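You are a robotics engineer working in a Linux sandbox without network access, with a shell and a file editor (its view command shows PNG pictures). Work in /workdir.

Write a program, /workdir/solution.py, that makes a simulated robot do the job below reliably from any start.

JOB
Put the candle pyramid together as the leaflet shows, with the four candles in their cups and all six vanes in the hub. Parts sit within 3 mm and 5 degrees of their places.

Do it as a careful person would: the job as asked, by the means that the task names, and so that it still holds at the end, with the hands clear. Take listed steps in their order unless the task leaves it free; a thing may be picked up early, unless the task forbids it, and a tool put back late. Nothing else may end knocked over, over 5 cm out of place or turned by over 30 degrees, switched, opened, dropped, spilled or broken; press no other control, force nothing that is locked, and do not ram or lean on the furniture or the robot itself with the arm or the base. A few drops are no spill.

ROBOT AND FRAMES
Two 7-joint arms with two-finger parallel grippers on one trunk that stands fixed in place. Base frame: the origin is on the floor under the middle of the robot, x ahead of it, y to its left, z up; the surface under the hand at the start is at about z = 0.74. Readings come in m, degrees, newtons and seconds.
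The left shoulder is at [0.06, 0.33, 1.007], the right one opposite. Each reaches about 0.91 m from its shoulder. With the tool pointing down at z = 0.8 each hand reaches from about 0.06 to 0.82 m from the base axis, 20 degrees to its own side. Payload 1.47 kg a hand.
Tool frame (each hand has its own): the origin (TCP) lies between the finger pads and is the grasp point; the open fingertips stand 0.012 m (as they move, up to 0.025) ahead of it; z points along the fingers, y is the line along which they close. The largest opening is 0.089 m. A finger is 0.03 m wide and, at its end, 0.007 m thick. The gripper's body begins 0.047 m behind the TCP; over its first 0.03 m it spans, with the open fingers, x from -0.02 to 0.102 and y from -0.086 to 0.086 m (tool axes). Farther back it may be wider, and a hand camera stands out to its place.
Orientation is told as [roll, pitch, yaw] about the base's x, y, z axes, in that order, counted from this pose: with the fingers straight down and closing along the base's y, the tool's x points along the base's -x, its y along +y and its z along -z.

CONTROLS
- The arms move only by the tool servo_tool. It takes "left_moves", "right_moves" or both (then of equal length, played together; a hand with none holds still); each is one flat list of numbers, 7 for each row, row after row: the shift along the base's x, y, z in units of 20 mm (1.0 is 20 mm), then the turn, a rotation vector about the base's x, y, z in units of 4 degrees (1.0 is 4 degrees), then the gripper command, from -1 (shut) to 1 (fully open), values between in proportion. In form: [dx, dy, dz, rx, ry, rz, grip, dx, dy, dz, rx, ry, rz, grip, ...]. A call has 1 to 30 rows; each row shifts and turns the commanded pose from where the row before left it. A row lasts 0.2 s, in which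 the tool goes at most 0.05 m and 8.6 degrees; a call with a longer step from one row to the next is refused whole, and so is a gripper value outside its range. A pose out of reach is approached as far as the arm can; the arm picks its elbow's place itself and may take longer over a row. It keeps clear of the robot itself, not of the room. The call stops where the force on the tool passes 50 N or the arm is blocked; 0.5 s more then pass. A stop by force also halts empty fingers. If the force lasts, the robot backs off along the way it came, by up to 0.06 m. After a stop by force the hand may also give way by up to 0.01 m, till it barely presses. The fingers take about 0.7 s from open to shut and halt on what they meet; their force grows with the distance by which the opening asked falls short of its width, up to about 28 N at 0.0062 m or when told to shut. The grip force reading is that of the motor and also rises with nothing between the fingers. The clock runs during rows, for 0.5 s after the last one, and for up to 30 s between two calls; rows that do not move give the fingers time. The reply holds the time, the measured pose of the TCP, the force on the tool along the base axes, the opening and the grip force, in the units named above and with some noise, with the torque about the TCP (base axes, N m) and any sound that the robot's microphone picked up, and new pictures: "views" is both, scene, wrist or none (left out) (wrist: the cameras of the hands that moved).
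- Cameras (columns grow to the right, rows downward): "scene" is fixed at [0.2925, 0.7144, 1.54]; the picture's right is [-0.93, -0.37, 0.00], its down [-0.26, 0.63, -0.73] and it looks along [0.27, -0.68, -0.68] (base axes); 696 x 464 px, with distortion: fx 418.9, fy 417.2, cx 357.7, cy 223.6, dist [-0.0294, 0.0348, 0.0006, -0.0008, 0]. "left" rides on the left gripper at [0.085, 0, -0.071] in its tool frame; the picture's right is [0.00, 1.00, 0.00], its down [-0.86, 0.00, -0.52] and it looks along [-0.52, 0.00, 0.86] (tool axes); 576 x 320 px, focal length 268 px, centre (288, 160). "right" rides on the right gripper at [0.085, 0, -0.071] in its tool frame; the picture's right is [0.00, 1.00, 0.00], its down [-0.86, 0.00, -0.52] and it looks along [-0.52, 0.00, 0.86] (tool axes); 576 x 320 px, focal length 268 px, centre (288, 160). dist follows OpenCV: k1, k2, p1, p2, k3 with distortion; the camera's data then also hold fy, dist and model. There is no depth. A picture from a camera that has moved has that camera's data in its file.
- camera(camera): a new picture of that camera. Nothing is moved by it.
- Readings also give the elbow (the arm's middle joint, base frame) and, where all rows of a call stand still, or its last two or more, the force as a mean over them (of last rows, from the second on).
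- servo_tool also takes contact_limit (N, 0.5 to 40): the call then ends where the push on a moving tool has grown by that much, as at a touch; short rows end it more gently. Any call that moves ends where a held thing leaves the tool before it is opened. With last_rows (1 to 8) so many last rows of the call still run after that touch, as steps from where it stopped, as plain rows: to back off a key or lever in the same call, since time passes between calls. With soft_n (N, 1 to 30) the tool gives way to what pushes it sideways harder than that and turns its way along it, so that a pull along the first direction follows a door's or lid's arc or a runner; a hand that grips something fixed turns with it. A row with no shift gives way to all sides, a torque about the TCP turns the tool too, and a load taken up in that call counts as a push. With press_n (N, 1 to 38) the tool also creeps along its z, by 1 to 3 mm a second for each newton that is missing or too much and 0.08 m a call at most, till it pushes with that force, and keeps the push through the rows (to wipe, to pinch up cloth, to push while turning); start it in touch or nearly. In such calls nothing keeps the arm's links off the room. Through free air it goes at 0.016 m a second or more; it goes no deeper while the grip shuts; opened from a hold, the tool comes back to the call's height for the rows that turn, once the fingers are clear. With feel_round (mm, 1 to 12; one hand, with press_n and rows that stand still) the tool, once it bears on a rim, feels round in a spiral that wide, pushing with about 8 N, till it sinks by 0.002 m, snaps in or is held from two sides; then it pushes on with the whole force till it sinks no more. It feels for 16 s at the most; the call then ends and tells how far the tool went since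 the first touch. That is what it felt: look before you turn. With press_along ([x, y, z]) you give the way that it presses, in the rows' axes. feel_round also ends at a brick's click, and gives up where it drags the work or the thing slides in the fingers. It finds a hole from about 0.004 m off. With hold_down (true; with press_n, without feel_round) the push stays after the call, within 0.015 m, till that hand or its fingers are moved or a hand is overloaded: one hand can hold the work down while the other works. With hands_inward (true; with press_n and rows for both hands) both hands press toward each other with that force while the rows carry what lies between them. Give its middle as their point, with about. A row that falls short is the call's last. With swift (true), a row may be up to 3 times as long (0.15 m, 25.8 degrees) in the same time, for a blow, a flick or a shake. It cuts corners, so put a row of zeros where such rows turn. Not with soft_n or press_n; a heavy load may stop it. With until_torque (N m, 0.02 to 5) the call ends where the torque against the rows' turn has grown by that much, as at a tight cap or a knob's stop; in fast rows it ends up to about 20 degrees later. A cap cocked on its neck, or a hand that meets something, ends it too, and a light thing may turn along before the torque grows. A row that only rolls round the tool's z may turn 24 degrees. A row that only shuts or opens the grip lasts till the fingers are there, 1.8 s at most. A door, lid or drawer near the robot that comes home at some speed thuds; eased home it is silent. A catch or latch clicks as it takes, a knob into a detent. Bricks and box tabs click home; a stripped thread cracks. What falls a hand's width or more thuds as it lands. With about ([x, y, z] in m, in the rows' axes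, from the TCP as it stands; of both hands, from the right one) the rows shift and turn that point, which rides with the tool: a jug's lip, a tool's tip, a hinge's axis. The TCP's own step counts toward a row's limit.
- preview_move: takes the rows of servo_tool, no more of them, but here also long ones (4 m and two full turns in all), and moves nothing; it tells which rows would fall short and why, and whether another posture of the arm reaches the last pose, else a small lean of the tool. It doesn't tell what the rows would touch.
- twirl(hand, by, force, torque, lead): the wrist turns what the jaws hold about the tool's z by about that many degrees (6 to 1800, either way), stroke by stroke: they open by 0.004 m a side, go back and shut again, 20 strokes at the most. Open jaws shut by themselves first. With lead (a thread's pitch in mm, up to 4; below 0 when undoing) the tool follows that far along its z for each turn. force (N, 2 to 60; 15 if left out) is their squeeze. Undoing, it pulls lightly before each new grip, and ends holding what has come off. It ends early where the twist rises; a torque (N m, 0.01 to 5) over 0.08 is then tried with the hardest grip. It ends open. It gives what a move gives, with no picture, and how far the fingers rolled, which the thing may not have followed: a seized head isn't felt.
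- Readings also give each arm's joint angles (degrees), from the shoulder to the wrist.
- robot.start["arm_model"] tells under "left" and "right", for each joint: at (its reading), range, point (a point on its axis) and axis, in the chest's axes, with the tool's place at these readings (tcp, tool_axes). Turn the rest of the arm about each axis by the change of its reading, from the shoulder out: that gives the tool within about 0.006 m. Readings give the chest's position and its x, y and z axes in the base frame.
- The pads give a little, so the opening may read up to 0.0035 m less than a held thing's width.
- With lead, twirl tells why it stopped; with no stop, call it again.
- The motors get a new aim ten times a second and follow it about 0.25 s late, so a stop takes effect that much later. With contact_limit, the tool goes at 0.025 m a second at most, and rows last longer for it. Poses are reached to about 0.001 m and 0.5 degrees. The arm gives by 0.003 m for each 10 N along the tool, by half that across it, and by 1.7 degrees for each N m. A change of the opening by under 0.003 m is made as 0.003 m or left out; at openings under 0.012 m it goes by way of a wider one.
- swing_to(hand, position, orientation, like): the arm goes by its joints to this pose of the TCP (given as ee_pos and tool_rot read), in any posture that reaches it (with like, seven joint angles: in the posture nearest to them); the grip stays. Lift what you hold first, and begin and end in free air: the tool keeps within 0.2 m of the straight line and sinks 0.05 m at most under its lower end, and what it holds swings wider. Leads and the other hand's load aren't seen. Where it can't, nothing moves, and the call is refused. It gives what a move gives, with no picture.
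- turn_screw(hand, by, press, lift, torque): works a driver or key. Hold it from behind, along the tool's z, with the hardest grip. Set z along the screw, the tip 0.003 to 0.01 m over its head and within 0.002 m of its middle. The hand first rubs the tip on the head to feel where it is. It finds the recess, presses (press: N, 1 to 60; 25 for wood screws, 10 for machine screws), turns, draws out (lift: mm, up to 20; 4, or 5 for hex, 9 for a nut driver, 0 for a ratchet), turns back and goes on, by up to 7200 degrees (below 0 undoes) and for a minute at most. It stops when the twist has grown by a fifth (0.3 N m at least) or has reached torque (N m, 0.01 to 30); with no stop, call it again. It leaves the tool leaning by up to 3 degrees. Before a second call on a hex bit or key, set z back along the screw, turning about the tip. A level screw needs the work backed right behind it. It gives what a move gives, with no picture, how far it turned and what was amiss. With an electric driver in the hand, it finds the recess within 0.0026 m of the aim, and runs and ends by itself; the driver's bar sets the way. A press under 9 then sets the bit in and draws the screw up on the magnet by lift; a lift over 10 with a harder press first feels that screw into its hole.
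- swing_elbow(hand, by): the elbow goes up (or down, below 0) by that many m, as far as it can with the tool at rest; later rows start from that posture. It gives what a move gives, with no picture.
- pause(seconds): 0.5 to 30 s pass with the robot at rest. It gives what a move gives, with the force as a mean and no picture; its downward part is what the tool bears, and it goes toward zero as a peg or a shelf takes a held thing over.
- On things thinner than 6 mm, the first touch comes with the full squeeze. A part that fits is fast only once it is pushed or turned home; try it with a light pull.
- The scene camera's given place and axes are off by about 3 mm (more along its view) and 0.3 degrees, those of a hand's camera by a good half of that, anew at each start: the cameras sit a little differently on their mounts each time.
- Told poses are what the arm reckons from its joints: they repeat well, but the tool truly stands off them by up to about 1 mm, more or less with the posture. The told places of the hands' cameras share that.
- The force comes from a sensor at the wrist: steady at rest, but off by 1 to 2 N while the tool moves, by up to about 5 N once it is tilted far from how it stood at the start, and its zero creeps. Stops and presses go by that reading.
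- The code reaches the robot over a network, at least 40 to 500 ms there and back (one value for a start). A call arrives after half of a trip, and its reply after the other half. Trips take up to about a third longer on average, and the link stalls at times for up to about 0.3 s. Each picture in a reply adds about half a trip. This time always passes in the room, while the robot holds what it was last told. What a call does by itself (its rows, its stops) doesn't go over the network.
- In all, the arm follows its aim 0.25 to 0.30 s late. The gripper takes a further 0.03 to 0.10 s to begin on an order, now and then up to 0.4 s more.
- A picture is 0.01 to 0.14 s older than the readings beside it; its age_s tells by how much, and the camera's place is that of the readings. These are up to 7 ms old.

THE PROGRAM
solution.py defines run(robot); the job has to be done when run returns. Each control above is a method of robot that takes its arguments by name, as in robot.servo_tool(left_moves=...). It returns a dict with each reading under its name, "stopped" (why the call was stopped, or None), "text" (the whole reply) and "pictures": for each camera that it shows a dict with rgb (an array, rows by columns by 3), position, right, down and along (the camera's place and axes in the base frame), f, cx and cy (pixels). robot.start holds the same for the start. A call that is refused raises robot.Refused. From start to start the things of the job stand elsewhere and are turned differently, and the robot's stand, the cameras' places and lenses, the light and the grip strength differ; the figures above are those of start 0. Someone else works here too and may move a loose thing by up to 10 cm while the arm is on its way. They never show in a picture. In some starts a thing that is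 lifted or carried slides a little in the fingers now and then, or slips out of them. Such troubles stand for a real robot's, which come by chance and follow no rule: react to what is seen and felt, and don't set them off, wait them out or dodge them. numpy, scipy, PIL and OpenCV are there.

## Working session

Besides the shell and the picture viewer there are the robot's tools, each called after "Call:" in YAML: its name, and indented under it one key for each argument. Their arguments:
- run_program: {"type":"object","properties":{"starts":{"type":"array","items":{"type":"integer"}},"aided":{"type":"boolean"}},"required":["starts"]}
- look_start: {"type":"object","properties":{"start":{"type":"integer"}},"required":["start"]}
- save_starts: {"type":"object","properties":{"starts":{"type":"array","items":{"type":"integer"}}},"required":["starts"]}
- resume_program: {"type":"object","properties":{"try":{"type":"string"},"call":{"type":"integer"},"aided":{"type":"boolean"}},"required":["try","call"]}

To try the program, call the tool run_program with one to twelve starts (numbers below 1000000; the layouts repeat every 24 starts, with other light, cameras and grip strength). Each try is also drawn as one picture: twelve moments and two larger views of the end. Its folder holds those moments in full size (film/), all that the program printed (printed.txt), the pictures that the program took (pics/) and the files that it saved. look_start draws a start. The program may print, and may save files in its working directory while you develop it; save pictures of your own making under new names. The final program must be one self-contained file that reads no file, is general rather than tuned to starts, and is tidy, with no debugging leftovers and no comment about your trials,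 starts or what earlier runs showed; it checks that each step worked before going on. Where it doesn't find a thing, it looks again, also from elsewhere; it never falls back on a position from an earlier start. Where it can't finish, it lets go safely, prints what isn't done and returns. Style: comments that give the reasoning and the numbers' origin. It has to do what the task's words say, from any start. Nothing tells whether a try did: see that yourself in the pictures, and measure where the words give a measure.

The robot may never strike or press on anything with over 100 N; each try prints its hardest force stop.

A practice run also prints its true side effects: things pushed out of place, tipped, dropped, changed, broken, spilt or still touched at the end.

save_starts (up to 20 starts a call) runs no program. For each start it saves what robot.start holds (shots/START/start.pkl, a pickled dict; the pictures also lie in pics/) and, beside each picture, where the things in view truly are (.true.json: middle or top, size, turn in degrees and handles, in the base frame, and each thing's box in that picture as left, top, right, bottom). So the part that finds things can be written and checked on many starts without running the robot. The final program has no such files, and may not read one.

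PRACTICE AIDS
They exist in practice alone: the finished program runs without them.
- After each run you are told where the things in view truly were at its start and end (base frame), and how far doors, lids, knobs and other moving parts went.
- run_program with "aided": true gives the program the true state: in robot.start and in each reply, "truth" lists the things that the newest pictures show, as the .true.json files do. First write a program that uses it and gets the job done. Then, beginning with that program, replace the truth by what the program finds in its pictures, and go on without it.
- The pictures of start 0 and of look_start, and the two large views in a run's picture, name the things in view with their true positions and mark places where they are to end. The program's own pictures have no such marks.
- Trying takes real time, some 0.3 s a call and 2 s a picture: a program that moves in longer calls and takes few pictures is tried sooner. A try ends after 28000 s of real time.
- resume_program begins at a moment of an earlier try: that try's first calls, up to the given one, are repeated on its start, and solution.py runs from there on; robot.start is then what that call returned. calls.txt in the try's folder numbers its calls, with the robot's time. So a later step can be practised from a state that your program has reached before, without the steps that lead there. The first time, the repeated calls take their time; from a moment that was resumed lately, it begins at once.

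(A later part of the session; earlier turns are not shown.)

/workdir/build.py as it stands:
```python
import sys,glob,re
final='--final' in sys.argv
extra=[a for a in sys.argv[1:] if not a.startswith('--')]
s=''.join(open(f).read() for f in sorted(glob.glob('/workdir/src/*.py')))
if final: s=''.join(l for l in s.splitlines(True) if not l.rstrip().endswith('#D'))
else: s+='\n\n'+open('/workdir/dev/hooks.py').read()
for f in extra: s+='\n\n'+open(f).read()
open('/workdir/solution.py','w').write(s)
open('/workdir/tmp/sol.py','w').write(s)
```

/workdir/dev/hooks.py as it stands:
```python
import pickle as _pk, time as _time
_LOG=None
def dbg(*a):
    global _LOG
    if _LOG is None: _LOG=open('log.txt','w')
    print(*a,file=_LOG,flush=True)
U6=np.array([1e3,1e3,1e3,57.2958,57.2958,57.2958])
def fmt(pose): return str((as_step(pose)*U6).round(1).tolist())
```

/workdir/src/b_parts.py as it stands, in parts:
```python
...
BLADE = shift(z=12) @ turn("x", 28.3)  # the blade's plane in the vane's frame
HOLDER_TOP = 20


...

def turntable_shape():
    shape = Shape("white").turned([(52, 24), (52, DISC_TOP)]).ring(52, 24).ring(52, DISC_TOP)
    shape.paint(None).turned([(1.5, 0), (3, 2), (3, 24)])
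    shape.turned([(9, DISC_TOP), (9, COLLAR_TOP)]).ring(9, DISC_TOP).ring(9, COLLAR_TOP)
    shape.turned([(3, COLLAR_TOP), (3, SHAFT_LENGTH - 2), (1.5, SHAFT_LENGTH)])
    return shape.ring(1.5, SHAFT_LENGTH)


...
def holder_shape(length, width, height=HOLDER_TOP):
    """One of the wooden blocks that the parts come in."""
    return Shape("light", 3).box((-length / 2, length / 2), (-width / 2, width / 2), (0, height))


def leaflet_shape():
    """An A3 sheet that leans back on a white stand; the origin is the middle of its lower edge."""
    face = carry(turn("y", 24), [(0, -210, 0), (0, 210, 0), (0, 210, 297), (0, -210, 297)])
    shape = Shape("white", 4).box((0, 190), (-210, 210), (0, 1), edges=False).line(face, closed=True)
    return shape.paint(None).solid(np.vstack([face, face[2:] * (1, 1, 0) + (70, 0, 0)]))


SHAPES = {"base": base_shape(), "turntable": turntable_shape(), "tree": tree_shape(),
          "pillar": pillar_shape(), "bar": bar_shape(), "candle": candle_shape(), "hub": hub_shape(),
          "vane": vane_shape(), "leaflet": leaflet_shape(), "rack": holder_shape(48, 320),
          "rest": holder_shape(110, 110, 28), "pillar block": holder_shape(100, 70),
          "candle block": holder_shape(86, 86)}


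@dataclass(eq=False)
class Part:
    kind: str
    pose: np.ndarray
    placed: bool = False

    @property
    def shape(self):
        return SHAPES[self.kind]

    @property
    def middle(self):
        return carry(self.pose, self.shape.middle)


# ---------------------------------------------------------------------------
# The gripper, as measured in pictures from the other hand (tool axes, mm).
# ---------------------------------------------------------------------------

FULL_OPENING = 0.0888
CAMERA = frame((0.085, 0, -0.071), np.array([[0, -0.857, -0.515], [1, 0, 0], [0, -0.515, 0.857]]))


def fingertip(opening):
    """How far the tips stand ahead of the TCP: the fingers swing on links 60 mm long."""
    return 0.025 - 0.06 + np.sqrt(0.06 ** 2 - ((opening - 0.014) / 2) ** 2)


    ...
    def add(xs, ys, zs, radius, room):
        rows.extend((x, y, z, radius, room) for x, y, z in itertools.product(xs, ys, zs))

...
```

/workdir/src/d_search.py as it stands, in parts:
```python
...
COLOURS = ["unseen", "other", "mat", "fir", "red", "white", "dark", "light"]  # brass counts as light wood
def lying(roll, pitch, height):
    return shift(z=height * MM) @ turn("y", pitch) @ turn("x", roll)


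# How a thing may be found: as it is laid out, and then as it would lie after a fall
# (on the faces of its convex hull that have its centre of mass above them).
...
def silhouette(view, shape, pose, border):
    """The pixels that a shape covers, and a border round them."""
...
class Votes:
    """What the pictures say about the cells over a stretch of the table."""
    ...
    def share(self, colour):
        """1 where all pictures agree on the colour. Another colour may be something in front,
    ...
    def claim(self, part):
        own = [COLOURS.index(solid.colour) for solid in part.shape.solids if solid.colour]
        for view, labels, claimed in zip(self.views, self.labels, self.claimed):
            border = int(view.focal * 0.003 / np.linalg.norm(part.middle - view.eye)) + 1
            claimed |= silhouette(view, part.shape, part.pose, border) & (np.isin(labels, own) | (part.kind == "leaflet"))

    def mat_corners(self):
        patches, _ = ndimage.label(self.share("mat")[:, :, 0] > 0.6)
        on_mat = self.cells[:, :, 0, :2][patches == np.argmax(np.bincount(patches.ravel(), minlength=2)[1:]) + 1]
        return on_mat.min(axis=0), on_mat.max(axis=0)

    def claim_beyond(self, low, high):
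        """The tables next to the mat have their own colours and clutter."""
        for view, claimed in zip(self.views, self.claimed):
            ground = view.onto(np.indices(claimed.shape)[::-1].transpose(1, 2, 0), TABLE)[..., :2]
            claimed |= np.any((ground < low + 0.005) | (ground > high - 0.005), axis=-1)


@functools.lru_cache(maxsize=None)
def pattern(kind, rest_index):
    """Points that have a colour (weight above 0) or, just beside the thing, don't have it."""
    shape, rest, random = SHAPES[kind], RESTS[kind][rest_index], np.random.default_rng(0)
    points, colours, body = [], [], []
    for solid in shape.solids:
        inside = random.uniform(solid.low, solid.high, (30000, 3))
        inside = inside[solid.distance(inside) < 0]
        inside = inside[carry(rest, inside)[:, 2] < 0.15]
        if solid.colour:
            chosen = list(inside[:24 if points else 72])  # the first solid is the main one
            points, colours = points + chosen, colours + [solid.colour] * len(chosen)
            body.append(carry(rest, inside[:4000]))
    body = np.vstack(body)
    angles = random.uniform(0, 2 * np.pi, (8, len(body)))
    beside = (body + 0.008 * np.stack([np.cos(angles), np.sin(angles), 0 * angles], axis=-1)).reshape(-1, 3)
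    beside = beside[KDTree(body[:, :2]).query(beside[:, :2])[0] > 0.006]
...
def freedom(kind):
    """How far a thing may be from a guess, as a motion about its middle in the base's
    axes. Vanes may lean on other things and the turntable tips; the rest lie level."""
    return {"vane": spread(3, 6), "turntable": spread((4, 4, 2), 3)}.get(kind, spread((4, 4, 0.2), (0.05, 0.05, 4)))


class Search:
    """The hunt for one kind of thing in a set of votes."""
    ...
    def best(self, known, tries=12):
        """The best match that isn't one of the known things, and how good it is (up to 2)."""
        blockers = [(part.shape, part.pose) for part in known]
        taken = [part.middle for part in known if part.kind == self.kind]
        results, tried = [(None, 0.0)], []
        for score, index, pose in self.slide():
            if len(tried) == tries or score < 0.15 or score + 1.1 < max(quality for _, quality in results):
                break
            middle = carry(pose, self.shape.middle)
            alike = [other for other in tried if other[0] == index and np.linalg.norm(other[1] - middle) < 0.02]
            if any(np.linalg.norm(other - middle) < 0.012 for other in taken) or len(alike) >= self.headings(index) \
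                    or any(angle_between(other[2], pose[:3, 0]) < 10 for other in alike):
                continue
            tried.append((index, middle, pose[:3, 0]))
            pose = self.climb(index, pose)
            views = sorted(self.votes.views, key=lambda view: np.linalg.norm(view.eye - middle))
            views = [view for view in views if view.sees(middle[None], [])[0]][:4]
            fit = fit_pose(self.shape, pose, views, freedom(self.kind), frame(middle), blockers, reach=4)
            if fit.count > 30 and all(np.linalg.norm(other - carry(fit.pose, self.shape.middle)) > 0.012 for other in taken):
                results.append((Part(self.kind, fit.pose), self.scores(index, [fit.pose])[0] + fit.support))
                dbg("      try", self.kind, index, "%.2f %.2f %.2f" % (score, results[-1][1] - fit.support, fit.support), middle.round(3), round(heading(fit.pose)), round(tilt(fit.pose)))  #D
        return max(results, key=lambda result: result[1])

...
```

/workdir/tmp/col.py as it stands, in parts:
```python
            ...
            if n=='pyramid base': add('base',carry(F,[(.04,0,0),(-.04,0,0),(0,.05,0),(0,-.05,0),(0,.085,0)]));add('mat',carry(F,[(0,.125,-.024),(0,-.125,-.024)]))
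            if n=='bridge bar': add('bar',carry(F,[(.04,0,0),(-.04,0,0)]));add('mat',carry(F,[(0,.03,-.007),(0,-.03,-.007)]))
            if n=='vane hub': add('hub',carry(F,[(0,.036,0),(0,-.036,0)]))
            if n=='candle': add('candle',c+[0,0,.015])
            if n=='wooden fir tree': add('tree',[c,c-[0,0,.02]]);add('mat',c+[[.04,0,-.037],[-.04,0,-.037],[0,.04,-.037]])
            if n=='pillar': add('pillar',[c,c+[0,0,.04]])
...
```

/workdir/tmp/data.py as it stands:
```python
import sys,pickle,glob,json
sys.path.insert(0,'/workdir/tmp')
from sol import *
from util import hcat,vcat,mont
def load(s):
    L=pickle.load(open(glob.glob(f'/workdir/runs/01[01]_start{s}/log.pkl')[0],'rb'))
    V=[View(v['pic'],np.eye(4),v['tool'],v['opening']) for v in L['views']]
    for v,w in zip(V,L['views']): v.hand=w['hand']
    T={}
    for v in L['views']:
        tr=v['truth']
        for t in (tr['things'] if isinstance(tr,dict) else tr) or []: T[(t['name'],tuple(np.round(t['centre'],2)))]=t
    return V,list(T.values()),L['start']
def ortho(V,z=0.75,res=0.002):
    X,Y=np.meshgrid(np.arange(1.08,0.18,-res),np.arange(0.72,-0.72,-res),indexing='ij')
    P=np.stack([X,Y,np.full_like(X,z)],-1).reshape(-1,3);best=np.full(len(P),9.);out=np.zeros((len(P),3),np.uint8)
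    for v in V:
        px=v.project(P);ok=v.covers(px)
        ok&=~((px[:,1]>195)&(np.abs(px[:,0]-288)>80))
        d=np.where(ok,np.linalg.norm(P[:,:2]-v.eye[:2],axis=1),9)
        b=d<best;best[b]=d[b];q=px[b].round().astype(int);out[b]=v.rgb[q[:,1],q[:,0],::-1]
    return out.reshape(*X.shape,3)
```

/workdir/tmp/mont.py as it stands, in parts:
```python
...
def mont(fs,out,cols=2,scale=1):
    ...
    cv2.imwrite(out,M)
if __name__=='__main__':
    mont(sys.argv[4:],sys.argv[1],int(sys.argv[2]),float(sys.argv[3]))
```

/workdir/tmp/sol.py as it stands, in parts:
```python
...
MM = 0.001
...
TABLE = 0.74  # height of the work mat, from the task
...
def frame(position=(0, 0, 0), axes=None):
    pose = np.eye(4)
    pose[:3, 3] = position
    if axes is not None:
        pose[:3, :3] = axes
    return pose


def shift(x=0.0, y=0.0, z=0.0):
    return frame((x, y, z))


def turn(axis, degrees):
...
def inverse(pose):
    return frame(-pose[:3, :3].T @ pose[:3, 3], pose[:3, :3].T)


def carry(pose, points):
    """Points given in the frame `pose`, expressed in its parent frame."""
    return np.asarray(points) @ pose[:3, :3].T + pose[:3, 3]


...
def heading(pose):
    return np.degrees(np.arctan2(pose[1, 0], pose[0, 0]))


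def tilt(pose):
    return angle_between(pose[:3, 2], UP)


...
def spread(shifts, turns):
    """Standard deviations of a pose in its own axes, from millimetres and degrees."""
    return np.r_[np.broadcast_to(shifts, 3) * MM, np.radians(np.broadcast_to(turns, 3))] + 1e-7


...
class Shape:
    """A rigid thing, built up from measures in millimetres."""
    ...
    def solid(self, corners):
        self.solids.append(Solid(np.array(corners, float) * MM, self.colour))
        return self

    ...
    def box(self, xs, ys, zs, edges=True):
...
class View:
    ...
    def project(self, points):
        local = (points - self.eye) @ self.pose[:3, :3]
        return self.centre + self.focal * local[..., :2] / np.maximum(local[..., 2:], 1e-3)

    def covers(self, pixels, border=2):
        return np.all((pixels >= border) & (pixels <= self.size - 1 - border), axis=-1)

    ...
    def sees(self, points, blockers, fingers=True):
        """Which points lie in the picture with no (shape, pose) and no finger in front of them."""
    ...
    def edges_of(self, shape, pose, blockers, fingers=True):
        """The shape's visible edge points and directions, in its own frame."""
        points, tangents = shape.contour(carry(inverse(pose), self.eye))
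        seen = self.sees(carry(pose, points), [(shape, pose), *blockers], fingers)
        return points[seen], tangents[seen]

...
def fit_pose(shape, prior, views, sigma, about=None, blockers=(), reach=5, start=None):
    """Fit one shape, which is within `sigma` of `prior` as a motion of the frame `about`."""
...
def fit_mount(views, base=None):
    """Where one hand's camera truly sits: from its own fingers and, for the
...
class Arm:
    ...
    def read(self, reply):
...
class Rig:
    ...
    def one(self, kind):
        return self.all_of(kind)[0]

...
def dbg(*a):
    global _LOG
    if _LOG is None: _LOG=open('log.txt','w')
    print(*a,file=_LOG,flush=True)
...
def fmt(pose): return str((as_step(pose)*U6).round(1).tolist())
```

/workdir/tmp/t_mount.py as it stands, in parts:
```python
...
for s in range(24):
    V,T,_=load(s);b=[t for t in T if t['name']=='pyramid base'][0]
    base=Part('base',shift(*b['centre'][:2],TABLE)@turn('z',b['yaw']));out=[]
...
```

```bash
cd /workdir && python3 - <<'EOF'
p='src/b_parts.py';s=open(p).read()
a=s.index('def leaflet_shape');b=s.index('SHAPES =')
s=s[:a]+'''def leaflet_shape():
    """An A3 sheet that leans back on its stand; the origin is the middle of its lower edge."""
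    face = carry(turn("y", 29), [(0, -212, 0), (0, 212, 0), (0, 212, 308), (0, -212, 308)])
    return Shape().solid(np.vstack([face, face[:2] + (LEAFLET_DEPTH, 0, 0)]))


'''+s[b:]
s=s.replace('HOLDER_TOP = 20\n','HOLDER_TOP, LEAFLET_DEPTH = 20, 192\n')
open(p,'w').write(s)

p='src/d_search.py';s=open(p).read()
a=s.index('# How a thing may be found');b=s.index('ROUND =')
s=s[:a]+'''# How a loose thing may lie: as it is laid out, and as it would after a fall (on
# the faces of its convex hull that have its centre of mass above them).
FLAT = lying(0, 0, 0)
RESTS = {"base": [FLAT], "rack": [FLAT], "rest": [FLAT], "pillar block": [FLAT], "candle block": [FLAT],
         "turntable": [lying(0, 0, 6), FLAT, lying(0, 26.5, 0.6), lying(0, 105, 58)],
         "tree": [FLAT, lying(0, 102, 25.5)],
         "pillar": [FLAT, lying(0, 90, 9)],
         "candle": [lying(0, 0, 6), lying(0, 90, 7)],
         "bar": [FLAT, lying(90, 0, 11.8)],
         "hub": [FLAT],
         "vane": [lying(-80, -6, 6.7), lying(90, -8, 7.1), lying(-32, 13, 14.7), lying(152, 4, 19.3),
                  lying(0, 3.4, 16)]}
# Pillars and vanes have the colour of their holders, so their seats are checked one by one.
SEATS = {"pillar block": ("pillar", [shift(x * MM, 0, 6 * MM) for x in (-25, 25)]),
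         "rack": ("vane", [shift(-6 * MM, y * MM) @ lying(0, 3.4, HOLDER_TOP) for y in range(-130, 131, 52)])}
'''+s[b:]
s=s.replace('''            claimed |= silhouette(view, part.shape, part.pose, border) & (np.isin(labels, own) | (part.kind == "leaflet"))
''','''            covered = silhouette(view, part.shape, part.pose, border)
            claimed |= covered & (np.isin(labels, own) if own else labels != COLOURS.index("light"))

    def fill(self, part):
        """How much of a part has its colour in the pictures."""
        points, colours, weights = pattern(part.kind, 0)
        wanted = np.array([COLOURS.index(colour) for colour in colours[weights > 0]])
        right = seen = 0
        for view, labels in zip(self.views, self.labels):
            pixels = view.project(carry(part.pose, points[weights > 0])).round().astype(int)
            found = np.where(view.covers(pixels), labels[tuple(pixels.clip(0, view.size - 1).T[::-1])], 0)
            right, seen = right + np.sum(found == wanted), seen + np.count_nonzero(found)
        return right / max(seen, 1)

    def nearest_views(self, point):
        views = sorted(self.views, key=lambda view: np.linalg.norm(view.eye - point))
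        return [view for view in views if view.sees(point[None], [])[0]][:4]

    def largest(self, mask):
        """The x and y of the cells in the largest patch of a map."""
        patches, _ = ndimage.label(mask)
        return self.cells[:, :, 0, :2][patches == np.argmax(np.bincount(patches.ravel(), minlength=2)[1:]) + 1]
''')
a=s.index('    def mat_corners');b=s.index('    def claim_beyond')
s=s[:a]+'''    def mat_corners(self):
        on_mat = self.largest(self.share("mat")[:, :, 0] > 0.6)
        return on_mat.min(axis=0), on_mat.max(axis=0)

    def leaflet(self):
        """It is the largest white patch on the mat, once its printed pictures are closed over."""
        white = ndimage.binary_closing(self.share("white")[:, :, 0] > 0.38, iterations=3)
        patch = self.largest(ndimage.binary_opening(white, np.ones((9, 9))))
        if len(patch) * self.pitch ** 2 < 0.04:
            return None
        middle, _, angle = cv2.minAreaRect(patch / MM)
        facing = turn("z", (angle + 45) % 90 - 45)
        return Part("leaflet", shift(*np.array(middle) * MM, TABLE) @ facing @ shift(x=-LEAFLET_DEPTH / 2 * MM))

    def seated(self, holder, known):
        """The parts that stand in a holder's seats."""
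        kind, seats = SEATS[holder.kind]
        away = holder.pose @ turn("z", 0 if holder.pose[0, 0] > 0 else 180)  # the blades point away from the robot
        found = []
        for pose in (away @ seat for seat in seats):
            fit = fit_pose(SHAPES[kind], pose, self.nearest_views(pose[:3, 3]), spread((1.5, 1.5, 0.5), 1.5), reach=3,
                           blockers=[(part.shape, part.pose) for part in known])
            dbg("      seat", kind, "%.2f %.2f" % (fit.support, self.fill(Part(kind, fit.pose))), fmt(inverse(pose) @ fit.pose))  #D
            if fit.support > 0.4 and self.fill(Part(kind, fit.pose)) > 0.9:
                found.append(Part(kind, fit.pose))
        return found

'''+s[b:]
s=s.replace('''            views = sorted(self.votes.views, key=lambda view: np.linalg.norm(view.eye - middle))
            views = [view for view in views if view.sees(middle[None], [])[0]][:4]
            fit = fit_pose(self.shape, pose, views, freedom(self.kind), frame(middle), blockers, reach=4)
''','''            fit = fit_pose(self.shape, pose, self.votes.nearest_views(middle), freedom(self.kind), frame(middle),
                           blockers, reach=4)
''')
s+='''

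STOCK = {"base": 1, "hub": 1, "turntable": 1, "tree": 1, "bar": 1, "candle": 4, "vane": 6, "pillar": 2}
GOOD_MATCH = 0.95  # true things score 1.1 to 1.8, chance likenesses under 0.9


def take_stock(votes, known, wanted):
    """Add to the known things until there are as many of each kind as wanted, or no more are seen."""
    for part in known:
        votes.claim(part)
    for kind, number in wanted.items():
        while sum(part.kind == kind for part in known) < number:
            part, quality = Search(votes, kind).best(known)
            dbg("   found", kind, "%.2f" % quality, part and part.middle.round(3))  #D
            if quality < GOOD_MATCH:
                break
            known.append(part)
            for found in [part] + (votes.seated(part, known) if kind in SEATS else []):
                votes.claim(found)
                known += [found] * (found is not part)
'''
open(p,'w').write(s)
EOF
python3 build.py && cat > tmp/t_find.py <<'EOF'
from data import *
import time,sol
NAME={'pyramid base':'base','turntable':'turntable','wooden fir tree':'tree','pillar':'pillar','bridge bar':'bar','candle':'candle','vane hub':'hub','vane':'vane'}
def draw(view,parts,s=1):
    im=cv2.resize(view.rgb[...,::-1].astype(np.uint8),None,fx=s,fy=s,interpolation=cv2.INTER_CUBIC)
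    for p in parts:
        px=view.project(carry(p.pose,view.edges_of(p.shape,p.pose,[])[0]))
        for u,v in (px+.5)*s-.5: im[int(round(v)),int(round(u))]=(255,255,0)
    return im
def calibrated(s):
    V,T,st=load(s);b=[t for t in T if t['name']=='pyramid base'][0]
    base=Part('base',shift(*b['centre'][:2],TABLE)@turn('z',b['yaw']))
    for h in ('right','left'):
        W=[v for v in V if v.hand==h];fit_mount(W);fit_mount(W,base)
    return V,T,st
if __name__=='__main__':
  for s in map(int,sys.argv[1:]):
    sol._LOG=open(f'find{s}.txt','w')
    V,T,_=calibrated(s);t0=time.time()
    votes=Votes(V,(0.2,-0.8),(1.05,0.8),0.004);mat=votes.mat_corners();votes.claim_beyond(*mat)
    parts=[votes.leaflet()]
    take_stock(votes,parts,{**{k:STOCK[k] for k in ['base','hub','turntable','tree','bar','candle']},'rack':1,'rest':1,'pillar block':1,'candle block':1,'vane':6,'pillar':2})
    out=[];used=set()
    for t in T:
        k=NAME.get(t['name'])
        if not k: continue
        d=min([(np.linalg.norm(p.middle-t['centre']),i) for i,p in enumerate(parts) if p.kind==k],default=(1,0))
        if d[0]>.02: out.append('MISS '+k+str(t['centre']));continue
        p=parts[d[1]];used.add(d[1]);dy=(heading(p.pose)-t['yaw']);per={'base':180,'bar':180,'hub':60,'vane':360}.get(k,1e-3);dy=(dy+per/2)%per-per/2;dt=tilt(p.pose)-t['tilt']
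        if d[0]>.0042 or abs(dy)>3 or abs(dt)>3: out.append('%s e%.0f dy%.0f dt%.0f'%(k,d[0]*1000,dy,dt))
    out+=['+%s%s t%.0f'%(p.kind,p.middle[:2].round(2),tilt(p.pose)) if p.kind in STOCK else p.kind[:3]+('(%.3f %.3f h%.0f)'%(*p.pose[:2,3],heading(p.pose)) if p.kind=='leaflet' else '') for i,p in enumerate(parts) if i not in used]
    print(s,'%.0fs'%(time.time()-t0),len(parts),'; '.join(out),flush=True)
    pickle.dump(([(p.kind,p.pose) for p in parts],mat),open(f'parts{s}.pkl','wb'))
    mont([draw(V[i],parts,1) for i in (1,2,8,9)],'m1.png',2,1)
EOF
cd tmp && export OMP_NUM_THREADS=1 OPENBLAS_NUM_THREADS=1 && (python3 t_find.py $(seq 0 11) > o1.txt 2>&1 & python3 t_find.py $(seq 12 23) > o2.txt 2>&1; wait); cat o1.txt o2.txt
```

```text
0 16s 21 turntable e6 dy-0 dt4; vane e2 dy-0 dt-3; lea(0.780 0.132 h0); rac; pil; can; +vane[ 0.79 -0.18] t80
1 10s 22 lea(0.780 0.140 h0); rac; +vane[0.72 0.07] t4; res; pil; can
2 11s 22 lea(0.780 0.180 h0); rac; +vane[0.71 0.14] t3; res; pil; can
3 11s 22 lea(0.780 0.180 h0); rac; +vane[0.71 0.11] t3; res; pil; can
4 10s 22 hub e0 dy15 dt0; lea(0.782 0.172 h0); rac; +vane[0.72 0.11] t4; res; pil; can
5 14s 22 lea(0.832 0.302 h0); rac; res; pil; can; +vane[0.43 0.35] t78
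6 15s 20 MISS pillar[0.797, -0.344, 0.825]; MISS pillar[0.768, -0.385, 0.825]; lea(0.830 0.234 h0); rac; +vane[0.77 0.17] t3; res; pil; +pillar[0.76 0.38] t90
7 15s 19 MISS pillar[0.703, -0.461, 0.825]; MISS pillar[0.676, -0.503, 0.825]; lea(0.782 0.148 h0); rac; +vane[0.72 0.06] t4; res; pil
8 12s 22 lea(0.828 0.182 h0); rac; +vane[0.77 0.12] t5; res; pil; can
9 12s 21 lea(0.832 0.234 h0); rac; pil; can; +vane[ 0.87 -0.09] t78
10 13s 22 lea(0.830 0.118 h0); rac; res; pil; can; +vane[0.61 0.14] t79
11 13s 21 lea(0.782 0.238 h0); rac; pil; can; +vane[0.55 0.2 ] t78
12 22s 20 MISS pillar[0.676, -0.36, 0.825]; MISS pillar[0.7, -0.404, 0.825]; vane e2 dy0 dt-3; lea(0.780 0.236 h0); rac; res; pil; +pillar[0.71 0.37] t90
13 12s 22 lea(0.832 0.234 h0); rac; res; pil; can; +vane[ 0.89 -0.09] t78
14 17s 21 MISS pillar[0.693, -0.39, 0.825]; MISS pillar[0.679, -0.438, 0.825]; lea(0.780 0.180 h0); rac; res; pil; +pillar[0.71 0.31] t90; +pillar[0.71 0.16] t90
15 12s 22 lea(0.834 0.218 h0); rac; res; pil; can; +vane[ 0.71 -0.02] t79
16 12s 22 lea(0.782 0.082 h0); rac; +vane[0.72 0.07] t3; res; pil; can
17 17s 21 MISS pillar[0.806, -0.308, 0.825]; MISS pillar[0.795, -0.357, 0.825]; lea(0.832 0.210 h0); rac; res; pil; +vane[0.58 0.32] t78; +pillar[0.76 0.38] t90; +pillar[0.76 0.21] t90
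18 19s 20 MISS pillar[0.745, -0.335, 0.825]; MISS pillar[0.769, -0.379, 0.825]; lea(0.784 0.218 h0); rac; +vane[0.72 0.17] t3; res; pil; +pillar[0.71 0.37] t90
19 12s 22 lea(0.780 0.234 h0); rac; res; pil; can; +vane[ 0.7  -0.01] t79
20 16s 20 MISS pillar[0.772, -0.336, 0.825]; MISS pillar[0.761, -0.385, 0.825]; vane e2 dy-0 dt-4; lea(0.782 0.236 h0); rac; res; can; +pillar[0.71 0.25] t90
21 13s 22 turntable e7 dy-0 dt2; lea(0.780 0.080 h0); rac; res; pil; can
22 9s 22 lea(0.782 0.126 h0); rac; res; pil; can
23 11s 19 MISS pillar[0.721, -0.353, 0.825]; MISS pillar[0.716, -0.403, 0.825]; lea(0.786 0.256 h0); rac; +vane[0.72 0.17] t4; res; can
```

```bash
cd /workdir && python3 - <<'EOF'
p='src/b_parts.py';s=open(p).read()
s=s.replace('''"leaflet": leaflet_shape(), "rack": holder_shape(48, 320),
          "rest"''','''"leaflet": leaflet_shape(),
          "rack": holder_shape(48, 320).box((24, 40), (-160, 160), (0, 10)),
          "rest"''')
a=s.index('@dataclass(eq=False)');b=s.index('    @property\n    def shape')
s=s[:a]+'''@dataclass(eq=False)
class Part:
    kind: str
    pose: np.ndarray
    seat: "Seat" = None  # where in the pyramid it has been put

'''+s[b:]
s=s.replace('''        return carry(self.pose, self.shape.middle)
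''','''        return carry(self.pose, self.shape.middle)


@dataclass(eq=False)
class Seat:
    """A place for a part: its pose there in the carrier's frame, and how far it slides in."""
    kind: str
    carrier: Part
    local: np.ndarray
    depth: float

    @property
    def pose(self):
        return self.carrier.pose @ self.local
''')
s=s.replace('''HOLDER_TOP, LEAFLET_DEPTH''','''TURNTABLE_SEAT, CANDLE_SEAT, HUB_BORE = 25, 25, 20
HOLDER_TOP, LEAFLET_DEPTH''')
open(p,'w').write(s)

p='src/d_search.py';s=open(p).read()
a=s.index('STOCK = {')
s=s[:a]+'''KIT = {"base": 1, "hub": 1, "turntable": 1, "tree": 1, "bar": 1, "candle": 4, "vane": 6, "pillar": 2}
HOLDERS = {"rack": 1, "pillar block": 1, "candle block": 1, "rest": 1}


def take_stock(votes, known):
    """Add what the votes show to the known things. Light wood comes last: first the
    holders with what stands in them, so that only loose pieces are left over."""
    for part in known:
        votes.claim(part)
    # True things score 1.1 to 1.8, chance likenesses under 1. One block is much
    # like another, so the clear matches among them are settled first.
    for kinds, least in ((list(KIT)[:-2], 1.0), (HOLDERS, 1.25), (HOLDERS, 1.05), (list(KIT)[-2:], 1.0)):
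        for kind in kinds:
            while sum(part.kind == kind for part in known) < KIT.get(kind, 1):
                part, quality = Search(votes, kind).best(known)
                dbg("   found", kind, "%.2f" % quality, part and part.middle.round(3))  #D
                if quality < least:
                    break
                for found in [part] + (votes.seated(part, known + [part]) if kind in SEATS else []):
                    votes.claim(found)
                    known.append(found)
'''
open(p,'w').write(s)
p='tmp/t_find.py';s=open(p).read()
import re
s=re.sub(r"take_stock\(votes,parts,.*","take_stock(votes,parts)",s).replace('STOCK','KIT')
open(p,'w').write(s)
EOF
python3 build.py; cd tmp && export OMP_NUM_THREADS=1 OPENBLAS_NUM_THREADS=1 && (python3 t_find.py $(seq 0 11) > o1.txt 2>&1 & python3 t_find.py $(seq 12 23) > o2.txt 2>&1; wait); cat o1.txt o2.txt | sed 's/lea([^)]*); //'; cat find*.txt | grep found | awk '{k=$2; v=$3; if($3=="block"){k=$2$3; v=$4}; a[k]=a[k]" "v} END{for(k in a) print k, a[k]}' | python3 -c "
import sys
for l in sys.stdin:
    w=l.split();v=sorted(map(float,w[1:]));print(w[0],len(v),v[:26:2],v[-1])"; cat find*.txt | grep seat | awk '{print $2,$3,$4}' | sort | awk '{if($1=="vane"&&($3>0.75||$2>0.4)) v=v" "$2"/"$3; if($1=="pillar") p=p" "$2"/"$3} END{print substr(v,1,400); print substr(p,1,200)}'
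```

```text
0 16s 21 turntable e6 dy-0 dt4; vane e2 dy-0 dt-3; rac; pil; can; +vane[ 0.79 -0.18] t80
1 10s 22 rac; +vane[0.72 0.07] t4; pil; can; res
2 10s 22 rac; +vane[0.71 0.14] t3; pil; can; res
3 11s 22 rac; +vane[0.71 0.11] t3; pil; can; res
4 10s 22 hub e0 dy15 dt0; rac; +vane[0.72 0.11] t3; pil; can; res
5 12s 22 rac; pil; can; res; +vane[0.43 0.35] t78
6 13s 21 rac; +vane[0.77 0.17] t3; pil; can
7 13s 21 rac; +vane[0.72 0.06] t4; pil; can
8 10s 22 rac; +vane[0.77 0.12] t5; pil; can; res
9 15s 21 rac; pil; can; +vane[ 0.87 -0.09] t78
10 14s 22 rac; pil; can; res; +vane[0.61 0.14] t79
11 15s 21 rac; pil; can; +vane[0.55 0.2 ] t78
12 19s 21 vane e2 dy0 dt-3; rac; pil; can
13 13s 22 rac; pil; can; res; +vane[ 0.89 -0.09] t78
14 14s 21 rac; pil; can
15 11s 22 rac; pil; can; res; +vane[ 0.71 -0.02] t79
16 11s 22 rac; +vane[0.72 0.07] t2; pil; can; res
17 16s 21 rac; pil; can; +vane[0.58 0.32] t78
18 16s 21 rac; +vane[0.72 0.17] t2; pil; can
19 12s 22 rac; pil; can; res; +vane[ 0.7  -0.01] t79
20 16s 21 vane e2 dy-0 dt-4; rac; pil; can
21 13s 22 turntable e7 dy-0 dt2; rac; pil; can; res
22 13s 22 rac; pil; can; res
23 12s 21 rac; +vane[0.72 0.17] t3; pil; can
vane 64 [1.48, 1.56, 1.6, 1.61, 1.63, 1.64, 1.64, 1.67, 1.68, 1.68, 1.69, 1.7, 1.7] 1.88
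base 24 [1.28, 1.3, 1.32, 1.34, 1.34, 1.36, 1.36, 1.37, 1.38, 1.39, 1.4, 1.41] 1.41
rest 35 [0.3, 0.34, 0.34, 0.36, 0.4, 0.4, 0.42, 0.46, 0.49, 0.49, 0.61, 1.5, 1.68] 1.88
turntable 24 [1.44, 1.53, 1.57, 1.6, 1.63, 1.64, 1.65, 1.68, 1.69, 1.69, 1.71, 1.71] 1.73
hub 24 [1.52, 1.62, 1.68, 1.7, 1.71, 1.72, 1.73, 1.74, 1.74, 1.75, 1.76, 1.77] 1.78
candle 96 [1.11, 1.23, 1.27, 1.29, 1.31, 1.32, 1.33, 1.34, 1.34, 1.36, 1.36, 1.37, 1.38] 1.64
pillarblock 24 [1.48, 1.55, 1.6, 1.63, 1.64, 1.67, 1.68, 1.7, 1.72, 1.73, 1.75, 1.76] 1.8
tree 24 [1.07, 1.22, 1.33, 1.36, 1.37, 1.4, 1.43, 1.46, 1.47, 1.51, 1.51, 1.64] 1.66
rack 24 [1.48, 1.48, 1.52, 1.53, 1.54, 1.57, 1.6, 1.64, 1.64, 1.68, 1.69, 1.7] 1.76
candleblock 24 [1.36, 1.43, 1.44, 1.46, 1.48, 1.5, 1.53, 1.53, 1.56, 1.61, 1.64, 1.64] 1.7
bar 24 [1.62, 1.67, 1.73, 1.74, 1.74, 1.75, 1.76, 1.77, 1.78, 1.78, 1.8, 1.82] 1.82
 0.16/0.76 0.17/0.77 0.65/1.00 0.67/1.00 0.71/1.00 0.72/0.99 0.73/0.99 0.73/0.99 0.75/0.99 0.75/1.00 0.75/1.00 0.75/1.00 0.76/1.00 0.77/0.99 0.77/1.00 0.78/0.99 0.78/1.00 0.79/0.99 0.79/1.00 0.79/1.00 0.80/0.99 0.80/0.99 0.80/0.99 0.80/1.00 0.81/0.99 0.81/0.99 0.81/1.00 0.81/1.00 0.82/0.99 0.82/0.99 0.82/1.00 0.82/1.00 0.82/1.00 0.82/1.00 0.82/1.00 0.83/0.99 0.83/0.99 0.83/0.99 0.83/1.00 0.83/1.00
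 0.64/1.00 0.65/1.00 0.66/1.00 0.66/1.00 0.66/1.00 0.68/1.00 0.71/1.00 0.71/1.00 0.72/1.00 0.72/1.00 0.73/1.00 0.73/1.00 0.73/1.00 0.74/1.00 0.74/1.00 0.74/1.00 0.74/1.00 0.75/1.00 0.75/1.00 0.75/1.00
```

```bash
cd /workdir && ls && wc -l src/*.py dev/*.py && cat build.py && cat src/a_geometry.py
```

```text
build.py
dev
pics
runs
shots
solution.py
src
start0
tmp
  226 src/a_geometry.py
  198 src/b_parts.py
  159 src/c_vision.py
  270 src/d_search.py
  310 src/e_motion.py
   20 dev/collect.py
    8 dev/hooks.py
 1191 total
import sys,glob,re
final='--final' in sys.argv
extra=[a for a in sys.argv[1:] if not a.startswith('--')]
s=''.join(open(f).read() for f in sorted(glob.glob('/workdir/src/*.py')))
if final: s=''.join(l for l in s.splitlines(True) if not l.rstrip().endswith('#D'))
else: s+='\n\n'+open('/workdir/dev/hooks.py').read()
for f in extra: s+='\n\n'+open(f).read()
open('/workdir/solution.py','w').write(s)
open('/workdir/tmp/sol.py','w').write(s)
import functools
import itertools
from dataclasses import dataclass
from typing import Callable, Sequence

import cv2
import numpy as np
from scipy import ndimage
from scipy.spatial import ConvexHull, KDTree
from scipy.spatial.distance import cdist
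from scipy.spatial.transform import Rotation, Slerp

MM = 0.001
UP = np.array([0.0, 0.0, 1.0])
TABLE = 0.74  # height of the work mat, from the task


# ---------------------------------------------------------------------------
# Poses are 4 x 4 matrices in metres; angles are in degrees unless said otherwise.
# ---------------------------------------------------------------------------

def frame(position=(0, 0, 0), axes=None):
    pose = np.eye(4)
    pose[:3, 3] = position
    if axes is not None:
        pose[:3, :3] = axes
    return pose


def shift(x=0.0, y=0.0, z=0.0):
    return frame((x, y, z))


def turn(axis, degrees):
    i, j = {"x": (1, 2), "y": (2, 0), "z": (0, 1)}[axis]
    pose = np.eye(4)
    pose[i, i] = pose[j, j] = np.cos(np.radians(degrees))
    pose[j, i] = np.sin(np.radians(degrees))
    pose[i, j] = -pose[j, i]
    return pose


def inverse(pose):
    return frame(-pose[:3, :3].T @ pose[:3, 3], pose[:3, :3].T)


def carry(pose, points):
    """Points given in the frame `pose`, expressed in its parent frame."""
    return np.asarray(points) @ pose[:3, :3].T + pose[:3, 3]


def nudge(step):
    """The small motion for a six-vector: a shift and a rotation vector in radians."""
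    return frame(step[:3], cv2.Rodrigues(np.array(step[3:], float))[0])


def as_step(pose):
    return np.r_[pose[:3, 3], Rotation.from_matrix(pose[:3, :3]).as_rotvec()]


def unit(vectors):
    return vectors / np.maximum(np.linalg.norm(vectors, axis=-1, keepdims=True), 1e-12)


def angle_between(a, b):
    return np.degrees(np.arccos(np.clip(np.sum(unit(a) * unit(b), axis=-1), -1, 1)))


def heading(pose):
    return np.degrees(np.arctan2(pose[1, 0], pose[0, 0]))


def tilt(pose):
    return angle_between(pose[:3, 2], UP)


def gap(a, b):
    return np.linalg.norm(a[:3, 3] - b[:3, 3])


def aligning(a, b):
    """The shortest turn that takes direction a to direction b."""
    axis = unit(np.cross(a, b))
    return frame(axes=Rotation.from_rotvec(axis * np.radians(angle_between(a, b))).as_matrix())


def spread(shifts, turns):
    """Standard deviations of a pose in its own axes, from millimetres and degrees."""
    return np.r_[np.broadcast_to(shifts, 3) * MM, np.radians(np.broadcast_to(turns, 3))] + 1e-7


# ---------------------------------------------------------------------------
# Shapes: convex solids for sight lines and clearances, edges for fitting to pictures.
# ---------------------------------------------------------------------------

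BEVELS = unit(np.array([d for d in itertools.product((-1, 0, 1), repeat=3) if any(d)], float))


class Solid:
    """A convex body. The largest height over its planes is close to the distance from it."""

    def __init__(self, corners, colour):
        self.colour = colour
        hull = ConvexHull(corners)
        self.corners = corners[hull.vertices]
        # Bevel planes keep that height near the true distance beside edges and corners.
        normals = np.vstack([hull.equations[:, :3], BEVELS])
        self.normals = normals[np.unique(normals.round(3) + 0.0, axis=0, return_index=True)[1]]
        self.offsets = (self.corners @ self.normals.T).max(axis=0)
        self.low, self.high = corners.min(axis=0), corners.max(axis=0)

    def distance(self, points):
        return (points @ self.normals.T - self.offsets).max(axis=1)

    def blocks(self, points, eye):
        """Which sight lines from the points to the eye pass through the body."""
        inside_by = 0.12 * MM  # an edge on the surface must not be hidden by its own body
        start = points @ self.normals.T - self.offsets + inside_by
        slope = (eye @ self.normals.T - self.offsets + inside_by) - start
        crossing = -start / np.where(np.abs(slope) < 1e-12, 1e-12, slope)
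        enters = np.where(slope < -1e-12, crossing, 0.0).max(axis=1)
        leaves = np.where(slope < -1e-12, 1.0, crossing).min(axis=1)
        return enters < leaves


class Shape:
    """A rigid thing, built up from measures in millimetres."""

    def __init__(self, colour=None, pitch=2.0):
        self.colour = colour  # of the solids that are added next
        self.pitch = pitch  # spacing of the sample points along the edges
        self.solids = []
        self.points, self.tangents = np.zeros((0, 3)), np.zeros((0, 3))
        self.walls = np.zeros((0, 5))  # samples of turned surfaces: x, y, z, radius, slope

    def paint(self, colour):
        self.colour = colour
        return self

    def solid(self, corners):
        self.solids.append(Solid(np.array(corners, float) * MM, self.colour))
        return self

    def line(self, corners, closed=False):
        corners = np.array(corners, float)
        for a, b in zip(corners, np.roll(corners, -1, axis=0)[:None if closed else -1]):
            count = max(1, round(np.linalg.norm(b - a) / self.pitch - 0.26))
            along = (np.arange(count)[:, None] + 1) / (count + 1)
            self.points = np.vstack([self.points, (a + along * (b - a)) * MM])
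            self.tangents = np.vstack([self.tangents, np.tile(unit(b - a), (count, 1))])
        return self

    def ring(self, radius, z, at=(0, 0)):
        count = int(np.clip(2 * np.pi * radius / self.pitch, 16, 90))
        c, s = (wave(np.arange(count) * 2 * np.pi / count) for wave in (np.cos, np.sin))
        points = np.c_[at[0] + radius * c, at[1] + radius * s, np.full(count, z)]
        self.points = np.vstack([self.points, points * MM])
        self.tangents = np.vstack([self.tangents, np.c_[-s, c, np.zeros(count)]])
        return self

    def box(self, xs, ys, zs, edges=True):
        self.solid(list(itertools.product(xs, ys, zs)))
        if edges:
            plan = [(xs[0], ys[0]), (xs[1], ys[0]), (xs[1], ys[1]), (xs[0], ys[1])]
            for z in zs:
                self.line([(x, y, z) for x, y in plan], closed=True)
            for x, y in plan:
                self.line([(x, y, z) for z in zs])
        return self

    def turned(self, profile, at=(0, 0), edges=True):
        """A convex body of revolution; the profile lists (radius, z) from the bottom up."""
        angles = np.radians(np.arange(0, 360, 15 if max(profile)[0] > 20 else 30))
        self.solid([(at[0] + r * np.cos(a), at[1] + r * np.sin(a), z)
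                    for r, z in profile for a in angles])
        for (r0, z0), (r1, z1) in zip(profile, profile[1:] if edges else []):
            count = max(1, round((z1 - z0) / self.pitch - 0.26))
            along = (np.arange(count) + 1) / (count + 1)
            wall = np.c_[np.tile(at, (count, 1)), z0 + along * (z1 - z0), r0 + along * (r1 - r0)]
            self.walls = np.vstack([self.walls, np.c_[wall * MM, np.full(count, (r1 - r0) / (z1 - z0))]])
        return self

    def corners(self):
        return np.vstack([solid.corners for solid in self.solids])

    def middle(self):
        return (self.corners.min(axis=0) + self.corners.max(axis=0)) / 2

    def contour(self, eye):
        """Edge points and their directions, with the outlines of turned surfaces as seen from the eye."""
        x, y, z, radius, slope = self.walls.T
        cosine = (radius + slope * (eye[2] - z)) / np.maximum(np.hypot(eye[0] - x, eye[1] - y), 1e-9)
        has_outline = np.abs(cosine) < 1
        points, tangents = [self.points], [self.tangents]
        for side in (-1, 1):
            angle = np.arctan2(eye[1] - y, eye[0] - x) + side * np.arccos(np.clip(cosine, -1, 1))
            c, s = np.cos(angle), np.sin(angle)
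            points.append(np.c_[x + radius * c, y + radius * s, z][has_outline])
            tangents.append(unit(np.c_[slope * c, slope * s, np.ones(len(c))])[has_outline])
        return np.vstack(points), np.vstack(tangents)

    def hides(self, points, eye):
        hidden = np.zeros(len(points), bool)
        sight = unit(points - eye)
        for solid in self.solids:
            middle = (solid.low + solid.high) / 2 - eye
            off_line = middle @ middle - (sight @ middle) ** 2
            near = ~hidden & (off_line < np.sum((solid.high - solid.low) ** 2) / 4)
            if near.any():
                hidden[near] = solid.blocks(points[near], eye)
        return hidden

    def distance(self, points, within):
        """Distance of each point from the shape, exact only up to `within` (one value per point)."""
        result = np.full(len(points), np.inf)
        corners = self.corners
        beyond = np.maximum(corners.min(axis=0) - points, points - corners.max(axis=0)).max(axis=1)
        close = np.flatnonzero(beyond < within)
        points, within = points[close], within[close]
        for solid in self.solids if len(close) else []:
            near = np.maximum(solid.low - points, points - solid.high).max(axis=1) < within
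            if near.any():
                result[close[near]] = np.minimum(result[close[near]], solid.distance(points[near]))
        return result
```

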